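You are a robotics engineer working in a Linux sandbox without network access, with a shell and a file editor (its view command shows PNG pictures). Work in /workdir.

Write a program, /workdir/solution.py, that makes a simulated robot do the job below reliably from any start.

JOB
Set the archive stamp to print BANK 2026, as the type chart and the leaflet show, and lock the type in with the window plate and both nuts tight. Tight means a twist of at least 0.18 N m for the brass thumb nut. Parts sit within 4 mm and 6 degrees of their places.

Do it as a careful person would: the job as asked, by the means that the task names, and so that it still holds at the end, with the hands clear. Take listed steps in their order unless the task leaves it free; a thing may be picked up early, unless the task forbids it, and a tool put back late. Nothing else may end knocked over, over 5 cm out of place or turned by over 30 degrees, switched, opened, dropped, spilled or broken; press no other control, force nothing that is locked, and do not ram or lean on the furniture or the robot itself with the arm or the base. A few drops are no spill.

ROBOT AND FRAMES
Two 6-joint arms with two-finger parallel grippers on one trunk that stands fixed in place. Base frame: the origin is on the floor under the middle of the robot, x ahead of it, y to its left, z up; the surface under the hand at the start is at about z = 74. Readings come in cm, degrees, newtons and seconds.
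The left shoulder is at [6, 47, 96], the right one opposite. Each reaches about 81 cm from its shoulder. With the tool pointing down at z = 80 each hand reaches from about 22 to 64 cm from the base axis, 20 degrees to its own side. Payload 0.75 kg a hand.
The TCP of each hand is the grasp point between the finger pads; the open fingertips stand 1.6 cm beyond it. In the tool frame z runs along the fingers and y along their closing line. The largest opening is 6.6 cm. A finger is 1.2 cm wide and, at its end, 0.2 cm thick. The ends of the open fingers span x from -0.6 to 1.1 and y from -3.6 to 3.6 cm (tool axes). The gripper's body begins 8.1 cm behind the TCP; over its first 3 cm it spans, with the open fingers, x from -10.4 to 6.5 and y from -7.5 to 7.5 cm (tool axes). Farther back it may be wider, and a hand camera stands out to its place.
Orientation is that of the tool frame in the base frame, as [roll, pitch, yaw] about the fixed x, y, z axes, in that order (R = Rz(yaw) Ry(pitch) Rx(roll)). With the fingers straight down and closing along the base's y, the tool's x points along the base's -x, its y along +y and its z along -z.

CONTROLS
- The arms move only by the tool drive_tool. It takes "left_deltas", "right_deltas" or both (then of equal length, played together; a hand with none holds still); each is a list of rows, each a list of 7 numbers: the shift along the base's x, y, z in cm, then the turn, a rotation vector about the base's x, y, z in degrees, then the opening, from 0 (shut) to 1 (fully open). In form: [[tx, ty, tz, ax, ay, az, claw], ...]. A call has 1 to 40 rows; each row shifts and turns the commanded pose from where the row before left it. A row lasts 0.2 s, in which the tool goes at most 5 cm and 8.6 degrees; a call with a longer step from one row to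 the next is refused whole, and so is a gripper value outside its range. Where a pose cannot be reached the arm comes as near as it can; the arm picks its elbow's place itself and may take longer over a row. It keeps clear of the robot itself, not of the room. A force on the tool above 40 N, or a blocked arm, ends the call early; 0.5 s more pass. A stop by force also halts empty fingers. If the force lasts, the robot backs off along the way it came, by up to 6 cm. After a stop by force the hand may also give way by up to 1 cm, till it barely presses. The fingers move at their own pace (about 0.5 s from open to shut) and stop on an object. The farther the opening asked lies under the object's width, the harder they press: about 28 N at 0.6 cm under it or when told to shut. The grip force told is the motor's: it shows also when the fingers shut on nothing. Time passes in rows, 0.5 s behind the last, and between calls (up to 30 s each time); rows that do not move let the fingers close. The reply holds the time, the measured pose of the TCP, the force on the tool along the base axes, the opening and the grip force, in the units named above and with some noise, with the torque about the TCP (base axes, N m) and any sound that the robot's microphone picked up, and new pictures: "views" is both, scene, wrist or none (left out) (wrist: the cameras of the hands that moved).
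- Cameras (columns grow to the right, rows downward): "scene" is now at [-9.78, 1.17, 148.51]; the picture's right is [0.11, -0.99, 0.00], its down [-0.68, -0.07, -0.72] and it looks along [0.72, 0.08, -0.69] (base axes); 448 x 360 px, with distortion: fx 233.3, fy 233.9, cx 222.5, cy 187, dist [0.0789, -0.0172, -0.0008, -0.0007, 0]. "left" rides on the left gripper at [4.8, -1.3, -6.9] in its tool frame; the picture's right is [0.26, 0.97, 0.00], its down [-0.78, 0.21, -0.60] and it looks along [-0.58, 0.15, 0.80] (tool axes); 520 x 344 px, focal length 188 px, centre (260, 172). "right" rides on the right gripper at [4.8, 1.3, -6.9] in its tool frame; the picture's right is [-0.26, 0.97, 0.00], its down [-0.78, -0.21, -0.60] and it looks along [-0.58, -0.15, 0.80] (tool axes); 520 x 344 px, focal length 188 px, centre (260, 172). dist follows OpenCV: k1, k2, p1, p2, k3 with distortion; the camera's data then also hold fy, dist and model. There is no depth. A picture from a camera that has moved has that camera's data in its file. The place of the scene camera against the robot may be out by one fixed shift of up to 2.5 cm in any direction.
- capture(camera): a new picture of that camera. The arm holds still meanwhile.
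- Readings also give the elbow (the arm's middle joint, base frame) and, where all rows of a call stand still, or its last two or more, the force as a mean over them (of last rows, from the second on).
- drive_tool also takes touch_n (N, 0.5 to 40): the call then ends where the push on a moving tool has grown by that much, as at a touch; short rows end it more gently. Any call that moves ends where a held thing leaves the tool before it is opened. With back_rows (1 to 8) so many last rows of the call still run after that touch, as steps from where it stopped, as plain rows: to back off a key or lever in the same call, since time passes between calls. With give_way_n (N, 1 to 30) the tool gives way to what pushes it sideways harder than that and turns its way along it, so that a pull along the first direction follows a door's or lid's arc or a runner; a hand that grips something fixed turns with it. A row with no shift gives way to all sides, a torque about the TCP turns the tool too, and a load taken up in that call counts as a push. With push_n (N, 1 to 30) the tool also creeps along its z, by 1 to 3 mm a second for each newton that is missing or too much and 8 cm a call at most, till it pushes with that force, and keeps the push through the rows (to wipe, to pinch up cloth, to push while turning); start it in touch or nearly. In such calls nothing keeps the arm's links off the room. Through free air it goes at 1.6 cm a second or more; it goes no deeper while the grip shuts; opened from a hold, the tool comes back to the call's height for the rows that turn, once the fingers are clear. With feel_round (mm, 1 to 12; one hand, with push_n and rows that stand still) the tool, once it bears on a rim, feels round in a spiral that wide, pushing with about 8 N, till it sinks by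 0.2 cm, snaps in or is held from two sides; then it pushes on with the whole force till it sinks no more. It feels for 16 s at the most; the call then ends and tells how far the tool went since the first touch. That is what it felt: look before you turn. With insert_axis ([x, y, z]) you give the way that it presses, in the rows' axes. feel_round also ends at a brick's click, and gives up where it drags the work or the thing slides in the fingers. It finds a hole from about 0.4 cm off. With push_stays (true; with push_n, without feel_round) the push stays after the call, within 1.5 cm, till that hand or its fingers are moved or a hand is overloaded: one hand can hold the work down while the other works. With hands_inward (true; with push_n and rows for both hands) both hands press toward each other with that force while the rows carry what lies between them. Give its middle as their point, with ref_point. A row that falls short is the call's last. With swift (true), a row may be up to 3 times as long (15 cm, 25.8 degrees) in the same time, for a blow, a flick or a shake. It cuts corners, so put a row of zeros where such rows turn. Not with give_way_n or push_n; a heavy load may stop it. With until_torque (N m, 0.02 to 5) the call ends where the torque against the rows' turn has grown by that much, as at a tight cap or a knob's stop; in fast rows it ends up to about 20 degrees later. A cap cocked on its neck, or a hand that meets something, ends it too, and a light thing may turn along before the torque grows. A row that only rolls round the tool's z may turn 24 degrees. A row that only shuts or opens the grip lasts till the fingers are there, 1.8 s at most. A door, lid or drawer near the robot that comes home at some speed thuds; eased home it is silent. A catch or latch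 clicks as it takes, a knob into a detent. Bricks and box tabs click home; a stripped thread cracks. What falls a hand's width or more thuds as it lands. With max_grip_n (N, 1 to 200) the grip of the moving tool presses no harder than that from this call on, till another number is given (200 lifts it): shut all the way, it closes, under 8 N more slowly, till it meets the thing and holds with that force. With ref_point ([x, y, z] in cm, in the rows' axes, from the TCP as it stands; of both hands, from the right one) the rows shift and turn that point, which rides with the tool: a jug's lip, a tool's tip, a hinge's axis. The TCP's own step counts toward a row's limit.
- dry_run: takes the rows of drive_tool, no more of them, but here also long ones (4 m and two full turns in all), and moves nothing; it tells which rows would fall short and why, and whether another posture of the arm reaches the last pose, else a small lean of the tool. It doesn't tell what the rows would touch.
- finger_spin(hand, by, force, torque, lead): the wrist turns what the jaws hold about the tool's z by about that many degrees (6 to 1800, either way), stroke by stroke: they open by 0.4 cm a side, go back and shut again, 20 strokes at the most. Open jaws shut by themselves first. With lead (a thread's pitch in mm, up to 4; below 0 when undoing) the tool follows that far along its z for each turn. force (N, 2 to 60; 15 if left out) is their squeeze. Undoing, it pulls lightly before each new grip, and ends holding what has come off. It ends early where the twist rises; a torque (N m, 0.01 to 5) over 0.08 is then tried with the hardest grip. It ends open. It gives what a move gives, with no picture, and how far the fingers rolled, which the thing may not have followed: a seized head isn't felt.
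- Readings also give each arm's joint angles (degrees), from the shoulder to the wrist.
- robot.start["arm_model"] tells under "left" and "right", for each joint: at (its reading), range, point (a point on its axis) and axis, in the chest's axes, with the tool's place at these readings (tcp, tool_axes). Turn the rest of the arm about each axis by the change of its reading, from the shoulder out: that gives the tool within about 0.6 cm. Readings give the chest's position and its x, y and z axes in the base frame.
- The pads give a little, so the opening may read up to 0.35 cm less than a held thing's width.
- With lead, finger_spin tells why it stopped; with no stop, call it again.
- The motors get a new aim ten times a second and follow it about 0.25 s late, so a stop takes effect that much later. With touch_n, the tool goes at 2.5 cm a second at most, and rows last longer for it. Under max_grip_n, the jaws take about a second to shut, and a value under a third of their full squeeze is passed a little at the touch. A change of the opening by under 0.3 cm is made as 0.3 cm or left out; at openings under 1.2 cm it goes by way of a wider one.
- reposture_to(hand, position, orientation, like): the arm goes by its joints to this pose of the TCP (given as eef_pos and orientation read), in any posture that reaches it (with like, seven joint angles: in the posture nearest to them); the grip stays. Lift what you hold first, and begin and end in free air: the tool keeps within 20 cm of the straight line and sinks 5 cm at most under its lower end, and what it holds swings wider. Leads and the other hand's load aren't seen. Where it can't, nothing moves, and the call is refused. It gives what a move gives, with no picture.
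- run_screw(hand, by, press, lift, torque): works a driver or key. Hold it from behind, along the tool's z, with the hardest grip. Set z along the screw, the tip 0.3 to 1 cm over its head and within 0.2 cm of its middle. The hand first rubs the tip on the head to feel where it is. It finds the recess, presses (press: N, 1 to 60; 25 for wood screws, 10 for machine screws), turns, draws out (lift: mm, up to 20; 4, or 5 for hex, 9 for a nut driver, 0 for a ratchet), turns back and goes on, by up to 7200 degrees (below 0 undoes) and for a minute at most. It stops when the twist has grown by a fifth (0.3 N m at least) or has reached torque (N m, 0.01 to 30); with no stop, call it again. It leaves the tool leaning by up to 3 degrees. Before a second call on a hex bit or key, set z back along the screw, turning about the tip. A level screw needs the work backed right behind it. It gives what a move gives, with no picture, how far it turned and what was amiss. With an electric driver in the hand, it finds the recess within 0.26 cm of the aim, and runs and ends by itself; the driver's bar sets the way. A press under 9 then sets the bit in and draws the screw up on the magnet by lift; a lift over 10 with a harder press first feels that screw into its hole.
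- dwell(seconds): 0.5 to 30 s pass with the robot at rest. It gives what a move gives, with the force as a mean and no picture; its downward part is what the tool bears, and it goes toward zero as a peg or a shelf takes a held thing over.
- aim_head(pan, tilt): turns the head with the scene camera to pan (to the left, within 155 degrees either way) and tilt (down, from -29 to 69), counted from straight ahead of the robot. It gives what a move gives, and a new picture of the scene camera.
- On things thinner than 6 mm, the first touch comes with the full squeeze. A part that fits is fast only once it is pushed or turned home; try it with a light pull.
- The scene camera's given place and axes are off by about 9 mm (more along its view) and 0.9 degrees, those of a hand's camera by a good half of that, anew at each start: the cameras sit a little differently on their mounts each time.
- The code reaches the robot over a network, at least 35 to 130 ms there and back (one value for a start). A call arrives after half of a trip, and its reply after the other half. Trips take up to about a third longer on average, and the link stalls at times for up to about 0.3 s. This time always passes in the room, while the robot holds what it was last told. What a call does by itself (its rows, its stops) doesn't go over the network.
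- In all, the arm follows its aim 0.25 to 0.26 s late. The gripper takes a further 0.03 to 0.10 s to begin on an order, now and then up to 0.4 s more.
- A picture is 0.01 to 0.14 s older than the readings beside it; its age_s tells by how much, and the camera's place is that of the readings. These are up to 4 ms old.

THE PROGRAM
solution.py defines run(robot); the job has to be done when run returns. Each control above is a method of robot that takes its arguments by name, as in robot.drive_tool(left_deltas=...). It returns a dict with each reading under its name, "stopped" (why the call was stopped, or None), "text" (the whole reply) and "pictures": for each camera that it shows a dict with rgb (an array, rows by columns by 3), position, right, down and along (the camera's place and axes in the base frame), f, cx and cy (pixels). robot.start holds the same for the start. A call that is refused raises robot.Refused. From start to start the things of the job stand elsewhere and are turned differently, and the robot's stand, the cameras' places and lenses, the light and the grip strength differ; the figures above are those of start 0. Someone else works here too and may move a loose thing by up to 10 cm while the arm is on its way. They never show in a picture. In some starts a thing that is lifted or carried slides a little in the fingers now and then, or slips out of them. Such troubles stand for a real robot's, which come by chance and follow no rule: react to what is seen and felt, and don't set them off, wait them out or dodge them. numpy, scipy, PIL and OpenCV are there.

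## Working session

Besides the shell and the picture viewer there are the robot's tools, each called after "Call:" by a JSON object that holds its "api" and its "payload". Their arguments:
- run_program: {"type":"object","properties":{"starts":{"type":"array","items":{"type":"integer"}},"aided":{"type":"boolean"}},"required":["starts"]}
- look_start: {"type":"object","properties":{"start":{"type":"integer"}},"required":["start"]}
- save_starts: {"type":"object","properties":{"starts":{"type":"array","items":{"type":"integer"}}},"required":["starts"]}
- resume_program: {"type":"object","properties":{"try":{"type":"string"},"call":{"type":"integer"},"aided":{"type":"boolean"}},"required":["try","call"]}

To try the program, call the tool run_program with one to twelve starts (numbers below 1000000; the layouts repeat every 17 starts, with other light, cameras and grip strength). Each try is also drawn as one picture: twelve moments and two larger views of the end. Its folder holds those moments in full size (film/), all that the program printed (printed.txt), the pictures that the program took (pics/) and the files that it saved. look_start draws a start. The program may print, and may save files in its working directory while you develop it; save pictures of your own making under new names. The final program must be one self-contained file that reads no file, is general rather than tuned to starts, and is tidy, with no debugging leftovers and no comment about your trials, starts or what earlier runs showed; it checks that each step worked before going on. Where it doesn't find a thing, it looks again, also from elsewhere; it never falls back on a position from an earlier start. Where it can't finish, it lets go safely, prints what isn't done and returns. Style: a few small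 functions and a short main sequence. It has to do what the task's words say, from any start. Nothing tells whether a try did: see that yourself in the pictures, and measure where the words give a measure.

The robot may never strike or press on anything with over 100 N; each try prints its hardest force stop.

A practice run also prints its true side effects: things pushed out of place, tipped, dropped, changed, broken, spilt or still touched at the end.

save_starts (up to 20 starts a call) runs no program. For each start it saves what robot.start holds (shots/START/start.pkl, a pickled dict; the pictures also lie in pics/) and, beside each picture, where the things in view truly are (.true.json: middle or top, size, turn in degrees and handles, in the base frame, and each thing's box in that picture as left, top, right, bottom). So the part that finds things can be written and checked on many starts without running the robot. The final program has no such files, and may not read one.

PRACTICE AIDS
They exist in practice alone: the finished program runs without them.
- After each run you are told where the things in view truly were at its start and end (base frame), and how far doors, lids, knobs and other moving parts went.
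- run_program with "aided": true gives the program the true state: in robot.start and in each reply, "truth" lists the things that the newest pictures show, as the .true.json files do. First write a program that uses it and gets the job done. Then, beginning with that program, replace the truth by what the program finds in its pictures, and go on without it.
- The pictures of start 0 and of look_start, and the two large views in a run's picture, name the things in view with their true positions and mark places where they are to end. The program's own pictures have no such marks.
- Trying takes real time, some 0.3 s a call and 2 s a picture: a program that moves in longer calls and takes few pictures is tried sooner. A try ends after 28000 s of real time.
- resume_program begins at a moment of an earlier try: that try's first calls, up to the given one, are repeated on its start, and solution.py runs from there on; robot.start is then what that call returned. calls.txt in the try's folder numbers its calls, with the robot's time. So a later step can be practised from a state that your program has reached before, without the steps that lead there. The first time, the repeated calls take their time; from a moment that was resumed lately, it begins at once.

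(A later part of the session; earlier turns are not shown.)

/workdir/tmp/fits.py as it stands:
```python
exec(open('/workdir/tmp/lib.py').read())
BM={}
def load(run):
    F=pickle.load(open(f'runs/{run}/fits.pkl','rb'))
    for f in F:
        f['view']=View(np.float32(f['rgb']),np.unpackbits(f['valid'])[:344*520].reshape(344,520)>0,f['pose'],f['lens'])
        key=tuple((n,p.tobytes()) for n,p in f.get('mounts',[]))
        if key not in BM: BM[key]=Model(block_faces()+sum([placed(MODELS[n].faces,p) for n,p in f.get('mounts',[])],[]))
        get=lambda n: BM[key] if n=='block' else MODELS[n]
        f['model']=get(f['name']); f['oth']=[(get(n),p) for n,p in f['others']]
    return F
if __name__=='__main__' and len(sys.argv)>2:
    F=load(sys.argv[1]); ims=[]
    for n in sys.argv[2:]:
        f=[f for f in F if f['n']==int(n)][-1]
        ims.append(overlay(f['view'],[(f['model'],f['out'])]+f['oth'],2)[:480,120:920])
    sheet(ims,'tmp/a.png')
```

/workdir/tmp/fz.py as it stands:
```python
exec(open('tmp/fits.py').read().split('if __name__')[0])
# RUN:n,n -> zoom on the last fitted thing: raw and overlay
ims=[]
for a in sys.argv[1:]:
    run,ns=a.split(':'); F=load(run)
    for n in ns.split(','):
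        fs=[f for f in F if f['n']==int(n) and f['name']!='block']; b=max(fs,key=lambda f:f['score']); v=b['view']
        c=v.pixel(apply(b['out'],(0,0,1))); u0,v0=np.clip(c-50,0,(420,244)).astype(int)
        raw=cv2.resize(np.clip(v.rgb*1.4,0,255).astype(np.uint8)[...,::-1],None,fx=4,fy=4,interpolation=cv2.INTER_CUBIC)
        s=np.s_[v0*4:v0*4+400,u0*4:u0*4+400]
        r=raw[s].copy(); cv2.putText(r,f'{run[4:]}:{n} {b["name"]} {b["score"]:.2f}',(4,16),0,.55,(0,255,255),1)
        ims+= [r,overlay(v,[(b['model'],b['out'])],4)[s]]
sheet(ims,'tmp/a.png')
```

```bash
cd /workdir && awk '/CHECKPOINT 3/{f=1} f' runs/041_start4/dev.txt | grep -v "recognise" | sed 's/ sag.*//' | cut -c1-150 | awk -F'[][]' '$2>202' | head -80
```

```text
[204]   l to [27.83 3.53 84.40] off [-0.17 0.19 -0.74 0.47 0.28 -0.65] w 3.81
[205]    fit K 0.94 [0.03 0.03 -0.14 -0.05 0.44 0.23]
[205]    error l [-1.05 -0.27 -0.61 -0.20 -2.73 -0.11]
[206]   l to [26.03 4.69 80.40] off [0.03 -0.07 0.09 0.06 -0.04 0.31] w 3.81
[207]    fit K 0.92 [0.05 0.06 0.05 0.12 0.64 0.26]
[207]    error l [-1.13 -0.25 -0.66 -0.34 -3.37 -0.11]
[208]   l to [26.08 4.75 76.90] off [-0.07 -0.05 -0.03 -0.27 -0.17 0.04] w 3.81
[209]    grip 0 2.1
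[210]   l to [26.02 4.72 80.35] off [0.03 -0.01 -0.17 -0.11 0.00 0.19] w 2.1
[211]   l to [43.98 5.68 83.67] off [-0.12 0.26 -0.04 0.21 -0.09 0.08] w 2.1
[212]    fit block 0.84 [-0.11 0.19 -0.31 -0.58 0.02 0.51]
[212]    error l [-1.06 -0.54 -0.40 0.22 -3.39 -0.64]
[212]    fit K 0.89 [-0.02 -0.02 -0.07 0.26 0.06 0.13]
[213]   l to [43.99 9.71 81.44] off [0.06 -0.09 -0.07 0.12 0.46 -0.03] w 2.1
[214]    fit block 0.71 [0.03 -0.03 -0.03 -0.14 -0.44 0.43]
[214]    error l [-1.04 -0.53 -0.37 0.35 -2.95 -1.07]
[214]    fit K 0.88 [-0.01 0.02 0.05 -0.32 0.02 0.15]
[215]   l to [44.01 9.57 81.19] off [0.20 0.06 -0.00 -0.11 -0.07 0.06] w 2.1
[216]   l to [44.01 9.57 79.84] off [0.21 0.00 0.57 -0.22 -0.57 0.18] w 2.1
[217]   l to [43.26 9.58 79.84] off [0.52 0.11 0.50 -0.63 -0.77 0.17] w 2.1
[218]   l to [43.78 9.57 79.62] off [0.42 -0.13 1.13 -0.75 -1.28 -0.10] w 2.1
[219]   l to [44.12 8.77 79.77] off [0.43 0.21 1.02 -0.67 -0.88 0.49] w 2.1
[220]   l to [44.12 8.87 79.37] off [0.54 -0.07 1.40 -0.87 -1.18 0.39] w 2.1
[220]   above 0.90
[220] Trouble: K does not go into the channel.
[221]   l to [44.66 8.81 84.77] off [-0.01 0.02 -0.37 0.11 0.20 -0.21] w 2.1
[222]    grip 6.6 6.6
[223]   l to [44.01 5.67 83.69] off [0.02 0.10 0.02 0.08 -0.08 0.17] w 2.1
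[224]    fit block 0.86 [0.00 -0.15 0.04 -0.07 0.21 -0.43]
[224]    error l [-1.04 -0.40 -0.42 0.44 -3.16 -0.64]
[224]    fit K 0.90 [0.01 0.08 -0.02 2.75 -0.07 0.02]
[225]   l to [43.99 9.73 81.42] off [-0.02 -0.06 0.05 -0.07 -0.01 -0.16] w 2.1
[226]    fit block 0.74 [0.08 -0.01 -0.03 0.01 -0.30 0.46]
[226]    error l [-1.09 -0.39 -0.38 0.41 -2.86 -1.10]
[226]    fit K 0.88 [-0.00 0.02 0.03 -0.12 -0.07 0.06]
[227]   l to [44.00 9.61 81.19] off [0.06 0.13 0.03 -0.05 -0.08 -0.05] w 2.1
[228]   l to [44.00 9.61 79.84] off [0.12 0.12 0.58 -0.19 -0.48 0.58] w 2.1
[229]   l to [43.25 9.61 79.84] off [0.60 0.11 0.53 -0.27 -0.88 0.11] w 2.1
[230]   l to [43.78 9.61 79.62] off [0.48 -0.25 1.17 -1.07 -1.41 0.08] w 2.1
[231]   l to [44.12 8.81 79.77] off [0.39 0.16 1.02 -0.39 -0.73 0.75] w 2.1
[232]   l to [44.12 8.91 79.37] off [0.41 0.05 1.39 -0.77 -1.12 0.07] w 2.1
[232]   above 0.89
[232] Trouble: K does not go into the channel.
[233]   l to [44.53 8.95 84.76] off [0.08 0.09 -0.15 0.18 -0.10 0.42] w 2.1
[234]    grip 6.6 6.6
[235]   l to [44.00 5.71 83.69] off [-0.06 0.11 0.07 0.04 -0.28 0.07] w 2.1
[236]    fit block 0.86 [-0.03 0.03 0.03 0.09 0.29 -0.40]
[236]    error l [-1.07 -0.41 -0.40 0.34 -3.15 -0.69]
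[236]    fit K 0.90 [0.01 0.10 -0.01 2.97 -0.15 -0.07]
[237]   l to [44.00 9.76 81.40] off [0.02 -0.05 0.08 -0.35 0.13 -0.03] w 2.1
[238]    fit block 0.71 [0.09 -0.02 -0.03 -0.10 -0.28 0.41]
[238]    error l [-1.13 -0.40 -0.37 0.42 -2.87 -1.11]
[238]    fit K 0.90 [-0.00 0.02 0.04 -0.34 -0.10 0.07]
[239]   l to [44.01 9.62 81.16] off [0.06 -0.00 -0.08 -0.03 -0.00 -0.06] w 2.1
[240]   l to [44.01 9.62 79.81] off [0.12 -0.10 0.60 -0.25 -0.29 0.07] w 2.1
[241]   l to [43.26 9.63 79.81] off [0.43 -0.03 0.48 -0.07 -0.79 0.24] w 2.1
[242]   l to [43.78 9.62 79.59] off [0.30 -0.37 1.17 -0.83 -1.18 -0.15] w 2.1
[243]   l to [44.13 8.82 79.74] off [0.21 0.11 1.02 -0.14 -0.59 0.20] w 2.1
[244]   l to [44.13 8.92 79.34] off [0.23 0.01 1.38 -0.52 -0.88 -0.17] w 2.1
[244]   above 0.88
[244] Trouble: K does not go into the channel.
[245]   l to [44.36 8.93 84.72] off [0.01 0.13 -0.29 0.20 -0.10 -0.08] w 2.1
[246]    grip 6.6 6.6
[247]   l to [44.01 5.72 83.66] off [-0.04 -0.00 0.00 0.25 -0.21 0.28] w 2.1
[248]    fit block 0.86 [-0.02 0.03 0.02 0.04 0.29 -0.44]
[248]    error l [-1.12 -0.42 -0.39 0.40 -3.16 -0.67]
[248]    fit K 0.90 [0.02 0.08 -0.00 2.74 -0.27 -0.13]
[249]   l to [44.01 9.78 81.36] off [-0.03 -0.13 0.03 -0.18 0.10 -0.40] w 2.1
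[250]    fit block 0.69 [0.08 -0.05 0.01 -0.13 -0.28 0.47]
[250]    error l [-1.17 -0.39 -0.40 0.51 -2.88 -1.14]
[250]    fit K 0.89 [-0.00 0.02 0.03 -0.23 -0.16 -0.03]
[251]   l to [44.03 9.65 81.14] off [-0.13 0.25 -0.39 0.38 0.49 0.05] w 2.1
[252]   l to [44.03 9.65 79.79] off [-0.02 0.09 0.56 0.06 0.20 0.28] w 2.1
[253]   l to [43.28 9.65 79.79] off [0.57 0.10 0.53 -0.27 -0.48 0.49] w 2.1
[254]   l to [43.79 9.65 79.57] off [0.42 -0.27 1.18 -0.95 -1.14 0.12] w 2.1
[255]   l to [44.13 8.85 79.72] off [0.42 0.19 1.05 -0.46 -0.55 0.33] w 2.1
[256]   l to [44.14 8.95 79.32] off [0.46 0.04 1.41 -0.55 -0.75 0.17] w 2.1
[256]   above 0.91
[256] Trouble: K does not go into the channel.
[257]   l to [33.03 0.94 78.32] off [-0.01 0.01 0.00 0.14 -0.15 0.19] w 2.1
```

```bash
cd /workdir && for r in runs/019_* runs/020_* runs/022_* runs/041_*; do echo "== $r"; awk '/CHECKPOINT 4/{f=1} /CHECKPOINT 5/{f=0} f' $r/dev.txt | grep -E "fit spacer|above|SET|Trouble|grip 0" | cut -c1-110 | head -24; done
```

```text
== runs/019_start1
== runs/019_start2
== runs/019_start6
== runs/019_start9
== runs/020_start1
[152]    fit spacer 0.78 [-0.01 0.08 -0.26 0.14 -0.28 -0.01]
[154]    fit spacer 0.75 [0.07 0.03 -0.27 0.44 -0.25 0.41]
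[156]    grip 0 2.08
[159]    fit spacer 0.83 [-0.03 0.19 -0.17 0.46 -0.04 -0.02]
[161]    fit spacer 0.90 [0.10 -0.07 -0.05 -0.53 0.16 0.03]
[168]   above -0.49
[172]    fit spacer 0.76 [-0.10 -0.00 -0.03 -0.62 2.35 -0.17]
[172]    fit spacer 0.77 [-0.25 0.16 0.32 1.66 2.22 0.16]
[172]    fit spacer 0.55 [0.12 0.14 -0.14 -1.01 1.77 0.85]
[172]    fit spacer 0.67 [0.14 0.11 -0.08 -1.06 -0.82 -2.90]
[172]    fit spacer 0.72 [-0.05 0.08 -0.15 -0.77 2.64 3.65]
[172]    fit spacer 0.39 [-0.16 0.16 0.03 -2.35 0.09 -0.20]
[172] SET spacer 0.77 [-0.08 -0.06 -0.15 -0.48 1.78 0.09]
== runs/020_start10
== runs/020_start6
[164]    fit spacer 0.79 [-0.02 0.04 -0.27 0.46 -0.22 -0.21]
[166]    fit spacer 0.75 [0.06 0.18 -0.28 0.77 -0.17 0.09]
[168]    grip 0 2.11
[171]    fit spacer 0.45 [-0.01 0.07 -0.13 0.51 -0.03 -0.02]
[173]    fit spacer 0.43 [-0.02 -0.10 -0.12 0.11 -0.01 0.01]
    raise Trouble(f'{thing.name} is not in the fingers as it should be')
<run_path>.Trouble: spacer is not in the fingers as it should be
== runs/020_start9
== runs/022_start1
[150]    fit spacer 0.80 [-0.00 0.03 -0.07 0.23 -0.22 0.12]
[152]    fit spacer 0.75 [0.08 0.08 -0.15 0.50 -0.37 -0.32]
[154]    grip 0 2.08
[157]    fit spacer 0.40 [-0.01 0.49 -0.04 0.22 -0.01 -0.00]
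[160]    fit spacer 0.86 [0.02 -0.27 -0.12 -0.29 0.02 0.00]
[166]   above -0.04
[170]    fit spacer 0.79 [-0.09 0.09 0.20 -0.70 1.51 0.10]
[170]    fit spacer 0.75 [-0.16 0.07 0.12 0.42 0.38 1.03]
[170]    fit spacer 0.53 [0.14 0.17 -0.02 -0.98 1.21 1.24]
[170]    fit spacer 0.78 [0.08 0.07 -0.16 -0.50 -2.42 -3.03]
[170]    fit spacer 0.75 [-0.05 0.15 0.03 -0.68 2.63 3.58]
[170]    fit spacer 0.43 [-0.22 0.13 0.01 -2.32 -0.03 -0.59]
[170] SET spacer 0.79 [-0.08 0.09 0.20 -0.64 1.53 0.10]
== runs/022_start10
[220]    fit spacer 0.87 [0.01 0.03 -0.05 -0.49 0.03 0.51]
[222]    fit spacer 0.83 [0.03 0.02 -0.15 -0.38 0.15 0.02]
[224]    grip 0 2.09
[227]    fit spacer 0.89 [0.02 0.13 0.04 -0.54 0.03 0.01]
[230]    fit spacer 0.76 [0.05 0.07 0.15 -0.33 0.06 0.02]
[236]   above 0.87
[236] Trouble: spacer does not go into the channel.
[240]    fit spacer 0.37 [-0.00 0.22 -0.00 0.27 -0.02 -0.01]
[242]    fit spacer 0.30 [-0.00 0.15 0.05 0.11 -0.00 -0.00]
[248]   above 0.17
[252]    fit spacer 0.74 [-0.08 0.01 0.15 -0.75 1.02 0.41]
[252]    fit spacer 0.79 [-0.24 -0.19 0.17 0.09 0.25 0.14]
[252]    fit spacer 0.46 [0.07 0.13 0.04 -0.90 0.31 0.63]
[252]    fit spacer 0.73 [0.09 0.05 -0.07 -0.64 -2.01 -2.33]
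[252]    fit spacer 0.73 [-0.05 0.10 0.08 -0.86 1.36 3.42]
[252]    fit spacer 0.51 [-0.24 0.05 -0.09 -1.64 -1.37 -1.14]
[252] SET spacer 0.79 [-0.08 0.08 0.35 -1.39 0.59 0.25]
== runs/022_start6
== runs/022_start9
[157]    fit spacer 0.72 [-0.01 -0.06 0.04 1.29 -0.05 -0.29]
[159]    fit spacer 0.71 [0.04 0.15 -0.14 1.00 -0.02 0.54]
[161]    grip 0 2.09
[164]    fit spacer 0.84 [-0.01 -0.05 -0.15 -0.71 -0.00 0.02]
[166]    fit spacer 0.77 [-0.01 -0.08 -0.14 0.09 0.01 0.01]
[173]   above -0.29
[177]    fit spacer 0.86 [-0.09 0.22 0.14 -0.62 0.63 -0.23]
[177]    fit spacer 0.73 [-0.12 -0.08 -0.04 -1.32 -0.48 0.21]
[177]    fit spacer 0.54 [0.12 0.26 -0.10 -1.35 0.72 0.87]
[177]    fit spacer 0.70 [0.10 0.32 0.04 -0.10 -1.75 -3.22]
[177]    fit spacer 0.79 [-0.06 0.27 -0.04 -0.38 2.20 3.43]
[177]    fit spacer 0.39 [-0.05 -0.07 -0.14 -1.76 1.22 1.79]
[177] SET spacer 0.86 [-0.08 0.22 0.14 -0.61 0.65 -0.23]
== runs/041_start11
[202]    fit spacer 0.82 [0.01 -0.02 0.08 0.22 -0.13 0.12]
[204]    fit spacer 0.80 [0.02 -0.04 0.00 0.38 0.07 0.23]
[206]    grip 0 2.08
[209]    fit spacer 0.55 [0.01 0.34 0.15 5.14 -0.01 -0.03]
[211]    fit spacer 0.74 [0.16 0.19 0.41 -2.48 0.20 0.04]
[217]   above 1.03
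[217] Trouble: spacer does not go into the channel.
[221]    fit spacer 0.65 [-0.00 -0.01 -0.06 -0.33 -0.03 -0.08]
[227]    fit spacer 0.85 [-0.00 -0.01 -0.04 -0.17 -0.10 0.05]
[229]    fit spacer 0.79 [-0.05 0.03 -0.08 0.27 0.07 0.14]
[232]    grip 0 2.08
[235]    fit spacer 0.81 [-0.02 -0.00 -0.10 1.59 -0.03 -0.01]
[238]    fit spacer 0.74 [0.05 0.02 0.09 -0.86 0.06 0.02]
[244]   above -0.17
[248]    fit spacer 0.79 [-0.06 0.07 0.20 -1.02 0.93 0.18]
[248]    fit spacer 0.80 [-0.11 0.03 0.30 0.18 0.92 -0.09]
[248]    fit spacer 0.45 [0.04 0.17 -0.00 -0.77 1.23 1.20]
[248]    fit spacer 0.76 [0.11 0.07 -0.13 -0.53 -2.93 -2.94]
[248]    fit spacer 0.74 [-0.06 0.15 0.07 -1.05 3.50 3.55]
[248]    fit spacer 0.45 [-0.23 0.13 -0.01 -1.87 -0.71 -1.19]
[248] SET spacer 0.80 [-0.07 0.05 0.18 -1.48 1.32 0.07]
== runs/041_start3
== runs/041_start4
== runs/041_start5
[165]    fit spacer 0.84 [0.00 -0.01 0.11 -0.12 -0.07 0.12]
[167]    fit spacer 0.85 [0.02 0.06 0.00 -0.15 0.06 -0.09]
[169]    grip 0 2.09
[172]    fit spacer 0.71 [0.02 0.07 0.02 0.26 0.01 0.00]
[174]    fit spacer 0.63 [0.01 0.05 0.07 0.61 0.00 0.00]
[180]   above 0.11
[184]    fit spacer 0.82 [-0.08 0.12 0.23 -0.52 0.53 -0.26]
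[184]    fit spacer 0.82 [-0.06 0.23 0.17 0.61 0.53 -0.34]
[184]    fit spacer 0.52 [0.07 0.20 0.01 -0.53 0.86 1.74]
[184]    fit spacer 0.69 [0.10 0.19 0.06 -0.38 -3.00 -2.53]
[184]    fit spacer 0.71 [-0.12 0.20 0.10 -0.58 3.08 3.03]
[184]    fit spacer 0.45 [-0.26 0.20 0.05 -1.15 -1.41 -1.19]
[184] SET spacer 0.82 [-0.08 0.12 0.23 -0.52 0.52 -0.26]
== runs/041_start7
[165]    fit spacer 0.83 [0.00 -0.03 0.17 0.07 -0.14 -0.05]
[167]    fit spacer 0.80 [0.11 0.03 -0.02 0.20 -0.08 0.25]
[169]    grip 0 2.11
[172] Trouble: stopped in row 19 (left hand): the held thing left the tool; the commanded pose is now the meas
[218]    fit spacer 0.79 [0.02 0.02 0.05 -0.07 -0.23 -0.06]
[220]    fit spacer 0.76 [0.04 0.05 0.01 -0.22 -0.40 0.36]
[222]    grip 0 0.9
[225]    fit spacer 0.52 [0.03 -0.02 0.05 0.02 1.67 0.00]
[231]    fit spacer 0.64 [-0.15 0.08 -0.04 -0.21 -0.07 -0.26]
[233]    fit spacer 0.55 [0.03 0.12 -0.07 0.06 -0.17 -0.30]
[235]    grip 0 2.91
[235] Trouble: the fingers missed spacer.
[282]    fit spacer 0.65 [-0.14 0.09 0.01 -0.23 -0.08 0.07]
[284]    fit spacer 0.53 [0.03 0.10 0.01 0.27 -0.14 -0.06]
[287]    grip 0 2.91
[287] Trouble: the fingers missed spacer.
[334]    fit spacer 0.68 [0.08 0.03 0.02 0.15 -0.03 -0.08]
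[336]    fit spacer 0.68 [0.01 0.09 -0.08 -0.00 -0.05 -0.12]
[339]    grip 0 2.91
[339] Trouble: the fingers missed spacer.
[386]    fit spacer 0.71 [0.06 0.04 0.06 0.07 -0.14 0.07]
[388]    fit spacer 0.67 [0.08 0.08 -0.07 -0.01 0.07 -0.05]
[391]    grip 0 2.91
[391] Trouble: the fingers missed spacer.
== runs/041_start8
[158]    fit spacer 0.81 [-0.01 0.03 -0.04 -0.16 -0.18 0.08]
[160]    fit spacer 0.81 [0.12 -0.04 -0.12 -0.24 -0.03 0.22]
[162]    grip 0 2.09
[165]    fit spacer 0.58 [-0.01 -0.04 -0.15 0.40 -0.00 0.01]
[167] Trouble: the stamp block is not in sight.
[171]    fit spacer 0.62 [-0.01 -0.09 -0.21 0.96 -0.02 0.00]
[173]    fit spacer 0.69 [-0.01 -0.04 -0.17 1.23 -0.03 -0.00]
[179]   above -0.16
[183]    fit spacer 0.73 [-0.10 0.08 0.20 -0.68 0.62 0.21]
[183]    fit spacer 0.71 [-0.21 0.38 0.26 0.88 0.56 0.54]
[183]    fit spacer 0.45 [-0.09 0.22 0.10 -0.94 1.31 0.97]
[183]    fit spacer 0.75 [0.02 0.11 -0.09 -0.46 -3.53 -3.40]
[183]    fit spacer 0.60 [-0.22 0.18 0.11 -0.82 1.95 3.37]
[183]    fit spacer 0.46 [-0.30 0.13 -0.09 -1.17 -1.63 -2.02]
[183] SET spacer 0.75 [-0.30 0.09 0.26 -1.33 9.41 -3.33]
[185]    grip 0 0.0
[185] Trouble: the fingers missed spacer.
[230] Trouble: spacer was not found.
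[274] Trouble: spacer was not found.
[320] Trouble: spacer is no longer where it was.
```

```bash
cd /workdir && python tmp/fz.py 041_start5:172,174,184 041_start8:171,173,183 041_start11:209,211,248 022_start10:240,242,252
```

```text
(no output)
```

View /workdir/tmp/a.png

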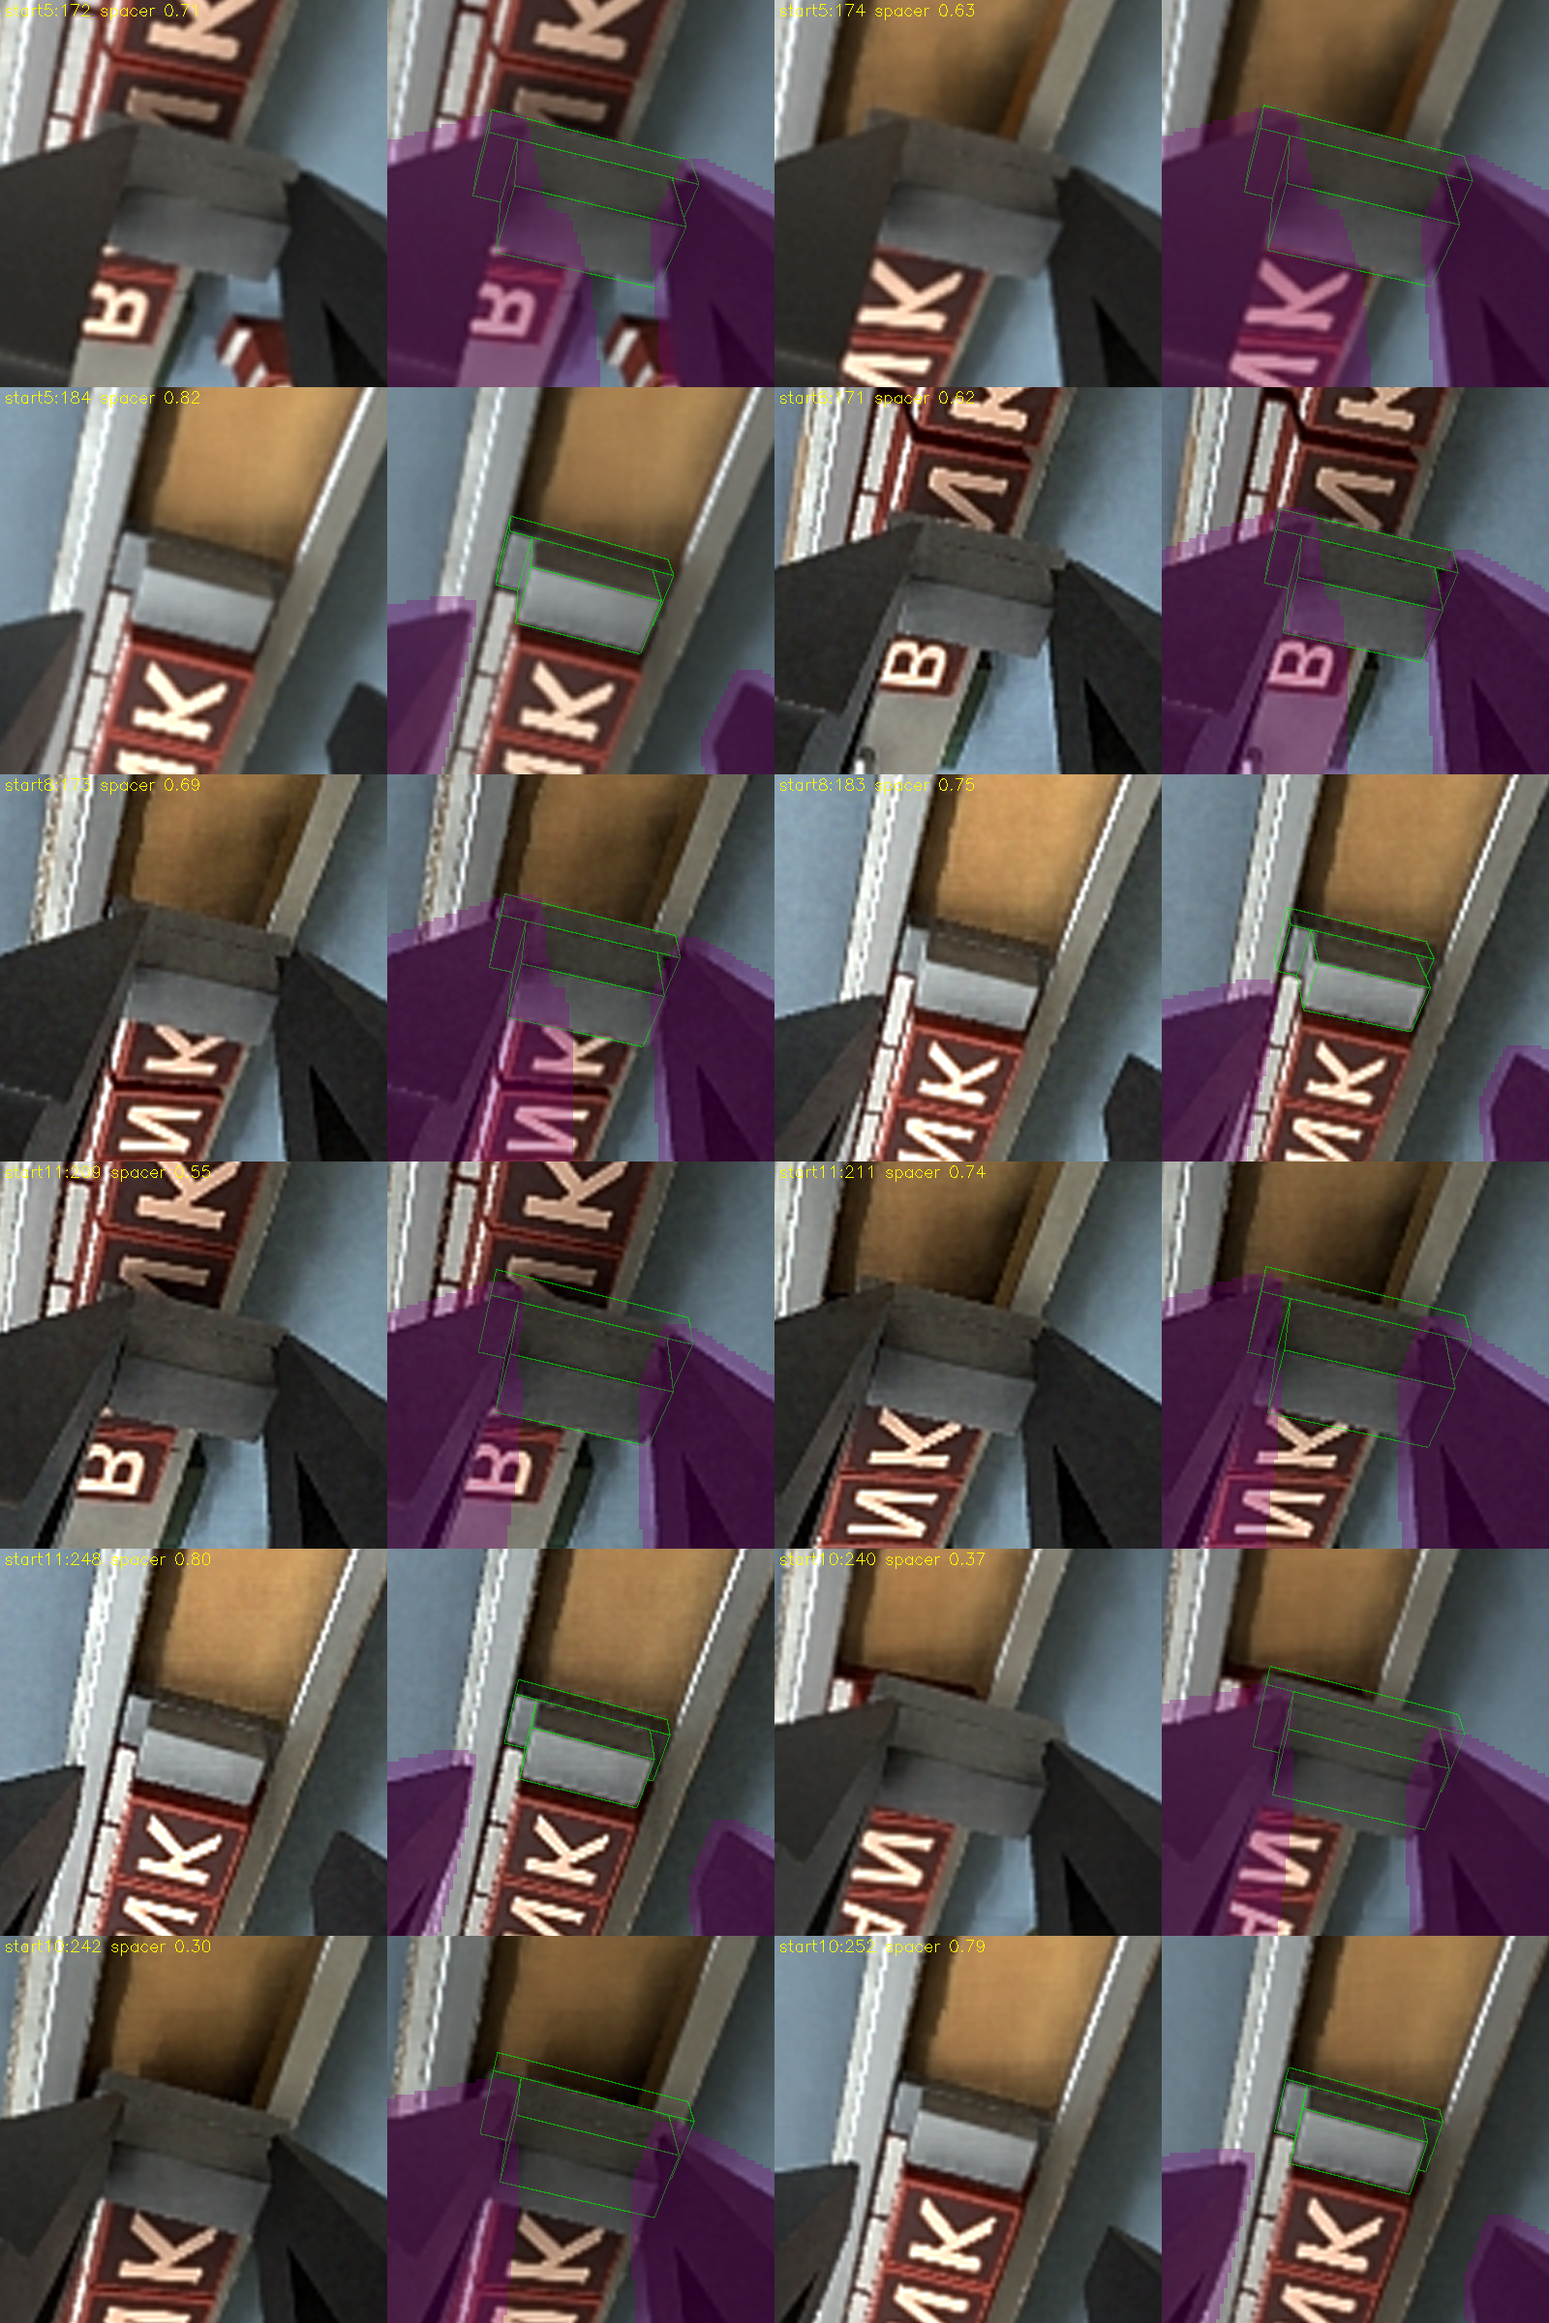

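```bash
cd /workdir && cat dev/r14.py; for r in runs/042_*; do echo "== $r"; cut -c1-140 $r/printed.txt | head -14; done
```

```text
KEY={'letter b':'B','letter a':'A','letter n':'N','letter k':'K','letter x':'X','figure two':'2','figure nought':'0','figure six':'6','figure five':'5','type spacer':'spacer','brass':'nut','window':'plate','stamp':'block'}
def things(truth):
    out=[]
    for t in truth:
        n=[v for k,v in KEY.items() if t['name'].startswith(k)]
        if n: out.append(Thing(n[0],at(*t['centre'][:2],TABLE_Z+REST_HEIGHT*(n[0]=='plate'),t['yaw']+90),1))
    return out
def run(robot):
    robot=Spy(robot)
    try:
        bench=Bench(robot); T=things(robot.start['truth'])
        bench.block=Thing('block',at(45,10,TABLE_Z)); bench.loose=[t for t in T if t.name!='block']
        arm=bench.left; out=[]
        for k in range(8):
            c=[t for t in bench.loose if t.name in STROKES and can_take(bench,arm,t,t.pose,grip_pose(t.name,-90))]
            if not c: break
            t=c[0]; p=t.pose
            try:
                take(bench,arm,t,grip_pose(t.name,-90)); h=arm.hold; t0=arm.reply['time']
                for y in (10,40,10):
                    arm.travel(at(32,y,TABLE_Z+7)@inv(arm.hold),within=2)
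                put_down(bench,arm,t.pose); g=gap(h,arm.hold)
                out.append('%.1f/%.0f'%(norm(g[:3]),norm(g[3:])))
            except Trouble as e:
                out.append('DROP(%s %.0fs %s %s)'%(t.name,arm.reply['time']-t0,arm.pose[:3,3],str(e)[:50])); arm.load=None; arm.grip(4)
                if t in bench.loose: bench.loose.remove(t)
                arm.travel(raised(arm.pose,4)); arm.look()
                out.append(str([(q['name'],q['centre'],q['tilt']) for q in TRUTH['now'] if [v for kk,v in KEY.items() if q['name'].startswith(kk)]==[t.name]]))
        print(' '.join(out))
    except Exception: print(traceback.format_exc())
== runs/042_start12
0.4/3 0.2/0 0.4/3 0.2/1 0.2/0 0.2/0 0.5/4 0.3/2
== runs/042_start14
0.2/0 0.0/0 0.3/1 0.4/1 0.3/0 0.2/0 DROP(B 30s [51.16 35.38 80.13] B is no longer where it was) [('letter b type', [50.6, 29.5, 75.3], 0)] 0
== runs/042_start15
0.2/0 0.2/0 0.2/1 0.2/0 0.2/0 DROP(B 30s [52.47 37.05 80.41] B is no longer where it was) [('letter b type', [57.1, 42.5, 75.3], 0)] 0.2/0 0
== runs/042_start16
0.1/0 0.2/1 0.2/0 0.1/0 0.2/0 0.2/0 0.1/0 0.2/0
== runs/042_start20
0.1/0 0.0/1 0.1/0 0.1/1 0.1/0 0.3/1 0.1/0 0.7/4
== runs/042_start21
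0.1/1 0.3/1 0.1/1 0.2/1 0.2/1 0.1/1 0.3/1 0.2/1
== runs/042_start22
0.3/1 0.4/1 DROP(0 32s [53.13 33.47 80.31] 0 is no longer where it was) [('figure nought type', [52.7, 41.4, 75.3], 0)] 0.2/0 0.2/0 0.3/1 0.
== runs/042_start23
0.2/0 0.1/0 0.3/1 0.3/1 0.3/1 0.4/2 0.2/1 0.4/1
== runs/042_start24
0.1/0 0.1/0 0.1/0 0.5/1 0.2/1 0.2/0 0.1/0 0.1/0
== runs/042_start7
0.1/0 DROP(N 31s [32.78 29.93 80.37] N is no longer where it was) [('letter n type', [34.4, 38.0, 75.3], 0)] 0.2/1 0.2/1 0.3/3 0.1/0 0.2/1 0
```

```bash
cd /workdir && for r in runs/02[2-6]_* runs/040* runs/041_start5 runs/041_start11; do if grep -q "  plate \[" $r/dev.txt; then echo "== $r"; grep -E "  plate \[|wiggled|SET plate" $r/dev.txt | cut -c1-130 | head -14; fi; done
```

```text
== runs/022_start1
[302]   plate [0.30 -0.55 1.38 9.00 -1.50] [0.61 -0.19 1.67 -0.89 9.03 0.10]
[305]   plate [-0.30 0.01 1.28] [-0.05 0.09 1.32 0.09 -0.11 0.50]
[307]   plate [-0.05 0.11 0.40] [0.16 -0.04 1.30 -0.42 -0.59 0.20]
[309]   plate [-0.05 0.36 0.40] [0.05 0.35 0.31 -0.11 -0.20 0.10]
[311]   plate [0.00 0.36 -0.70] [0.11 0.32 -0.07 -0.21 -0.29 0.20]
[315] SET plate 0.67 [0.11 0.10 -0.15 -0.03 -0.03 0.32]
== runs/022_start10
[385]   plate [0.30 -0.55 1.38 9.00 -1.50] [0.52 -0.20 1.81 -2.25 8.80 0.51]
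[388]   plate [-0.30 0.00 1.28] [-0.13 0.00 1.43 -0.32 -0.27 0.51]
[390]   plate [-0.05 0.10 0.40] [0.11 -0.06 1.31 -0.30 -0.47 0.22]
[392]   plate [-0.05 0.35 0.40] [-0.04 0.39 0.44 -0.04 0.05 0.31]
[394]   plate [0.00 0.35 -0.70] [0.11 0.29 0.36 -0.30 -0.37 0.21]
[396]   plate [-0.35 0.35 -0.70] [0.10 0.30 0.35 -0.57 -0.89 0.23]
[398]   plate [0.35 0.35 -0.70] [0.17 0.25 0.32 -0.33 0.02 -0.00]
[402] SET plate 0.72 [0.09 0.04 0.40 -0.26 -0.07 0.09]
== runs/022_start9
[325]   plate [0.30 -0.55 1.38 9.00 -1.50] [0.53 -0.43 1.63 -1.24 8.65 0.30]
[328]   plate [-0.30 -0.23 1.28] [-0.08 -0.11 1.51 -0.08 -0.20 0.19]
[330]   plate [-0.05 -0.13 0.40] [0.15 -0.29 1.20 -0.29 -0.69 0.18]
[332]   plate [-0.05 0.12 0.40] [0.03 0.11 0.55 -0.18 -0.09 0.29]
[334]   plate [0.00 0.12 -0.70] [0.10 0.04 -0.14 -0.19 -0.29 0.29]
[338] SET plate 0.72 [0.09 0.03 1.29 -0.30 -0.13 0.06]
== runs/040_start10
[387]   plate [0.30 -0.55 1.38 9.00 -1.50] [0.55 -0.21 1.77 -2.01 8.99 0.46]
[390]   plate [-0.30 -0.01 1.28] [-0.14 0.05 1.42 -0.26 -0.19 0.23]
[392]   plate [-0.05 0.09 0.40] [0.08 -0.07 1.25 -0.25 -0.29 0.04]
[394]   plate [-0.05 0.34 0.40] [0.09 0.03 1.24 -0.44 -0.51 0.04]
[396]   plate [-0.05 -0.16 0.40] [0.14 -0.12 1.22 -0.15 -0.28 0.14]
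[398]   plate [-0.05 0.59 0.40] [-0.05 0.48 0.51 -0.28 0.01 0.32]
[399]   plate [0.00 0.59 0.00] [-0.02 0.48 0.20 -0.36 -0.10 0.03]
[401]   wiggled [-0.02 0.53 -0.09]
[402]   plate [0.00 0.59 0.00] [-0.04 0.52 -0.10 -0.07 -0.08 0.23]
[404]   wiggled [-0.05 0.58 -0.07]
[408] SET plate 0.67 [0.05 0.14 -0.11 0.08 -0.06 0.26]
== runs/041_start5
[315]   plate [0.30 -0.55 1.38 9.00 -1.50] [0.54 -0.27 1.76 -1.86 8.78 0.27]
[318]   plate [-0.30 -0.07 1.28] [-0.17 -0.10 1.57 -0.22 -0.19 0.10]
[320]   plate [-0.05 0.03 1.00] [-0.03 -0.09 1.45 -0.42 -0.20 -0.21]
[322]   wiggled [-0.01 -0.09 1.38]
[324]   plate [-0.05 0.03 1.00] [-0.05 -0.07 1.37 -0.23 -0.09 0.09]
[326]   wiggled [-0.04 -0.11 1.26]
[328]   plate [-0.05 0.28 1.00] [-0.01 0.24 1.19 -0.32 -0.09 -0.02]
[330]   wiggled [-0.25 0.43 0.32]
[331]   plate [-0.25 0.43 0.02] [-0.20 0.44 -0.03 -0.12 -0.09 -0.01]
[333]   wiggled [-0.26 0.44 -0.10]
[334]   plate [-0.26 0.44 0.00] [-0.23 0.40 0.02 -0.22 0.01 -0.02]
[336]   wiggled [-0.18 0.47 -0.04]
[340] SET plate 0.70 [0.05 0.20 0.08 0.13 -0.06 -0.08]
== runs/041_start11
[382]   plate [0.30 -0.55 1.38 9.00 -1.50] [0.67 -0.25 1.76 -1.57 8.60 0.26]
[385]   plate [-0.30 -0.05 1.28] [0.02 -0.10 1.98 -0.82 -0.59 0.15]
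[387]   plate [-0.05 0.05 1.00] [0.12 -0.14 1.99 -0.82 -0.58 0.25]
```

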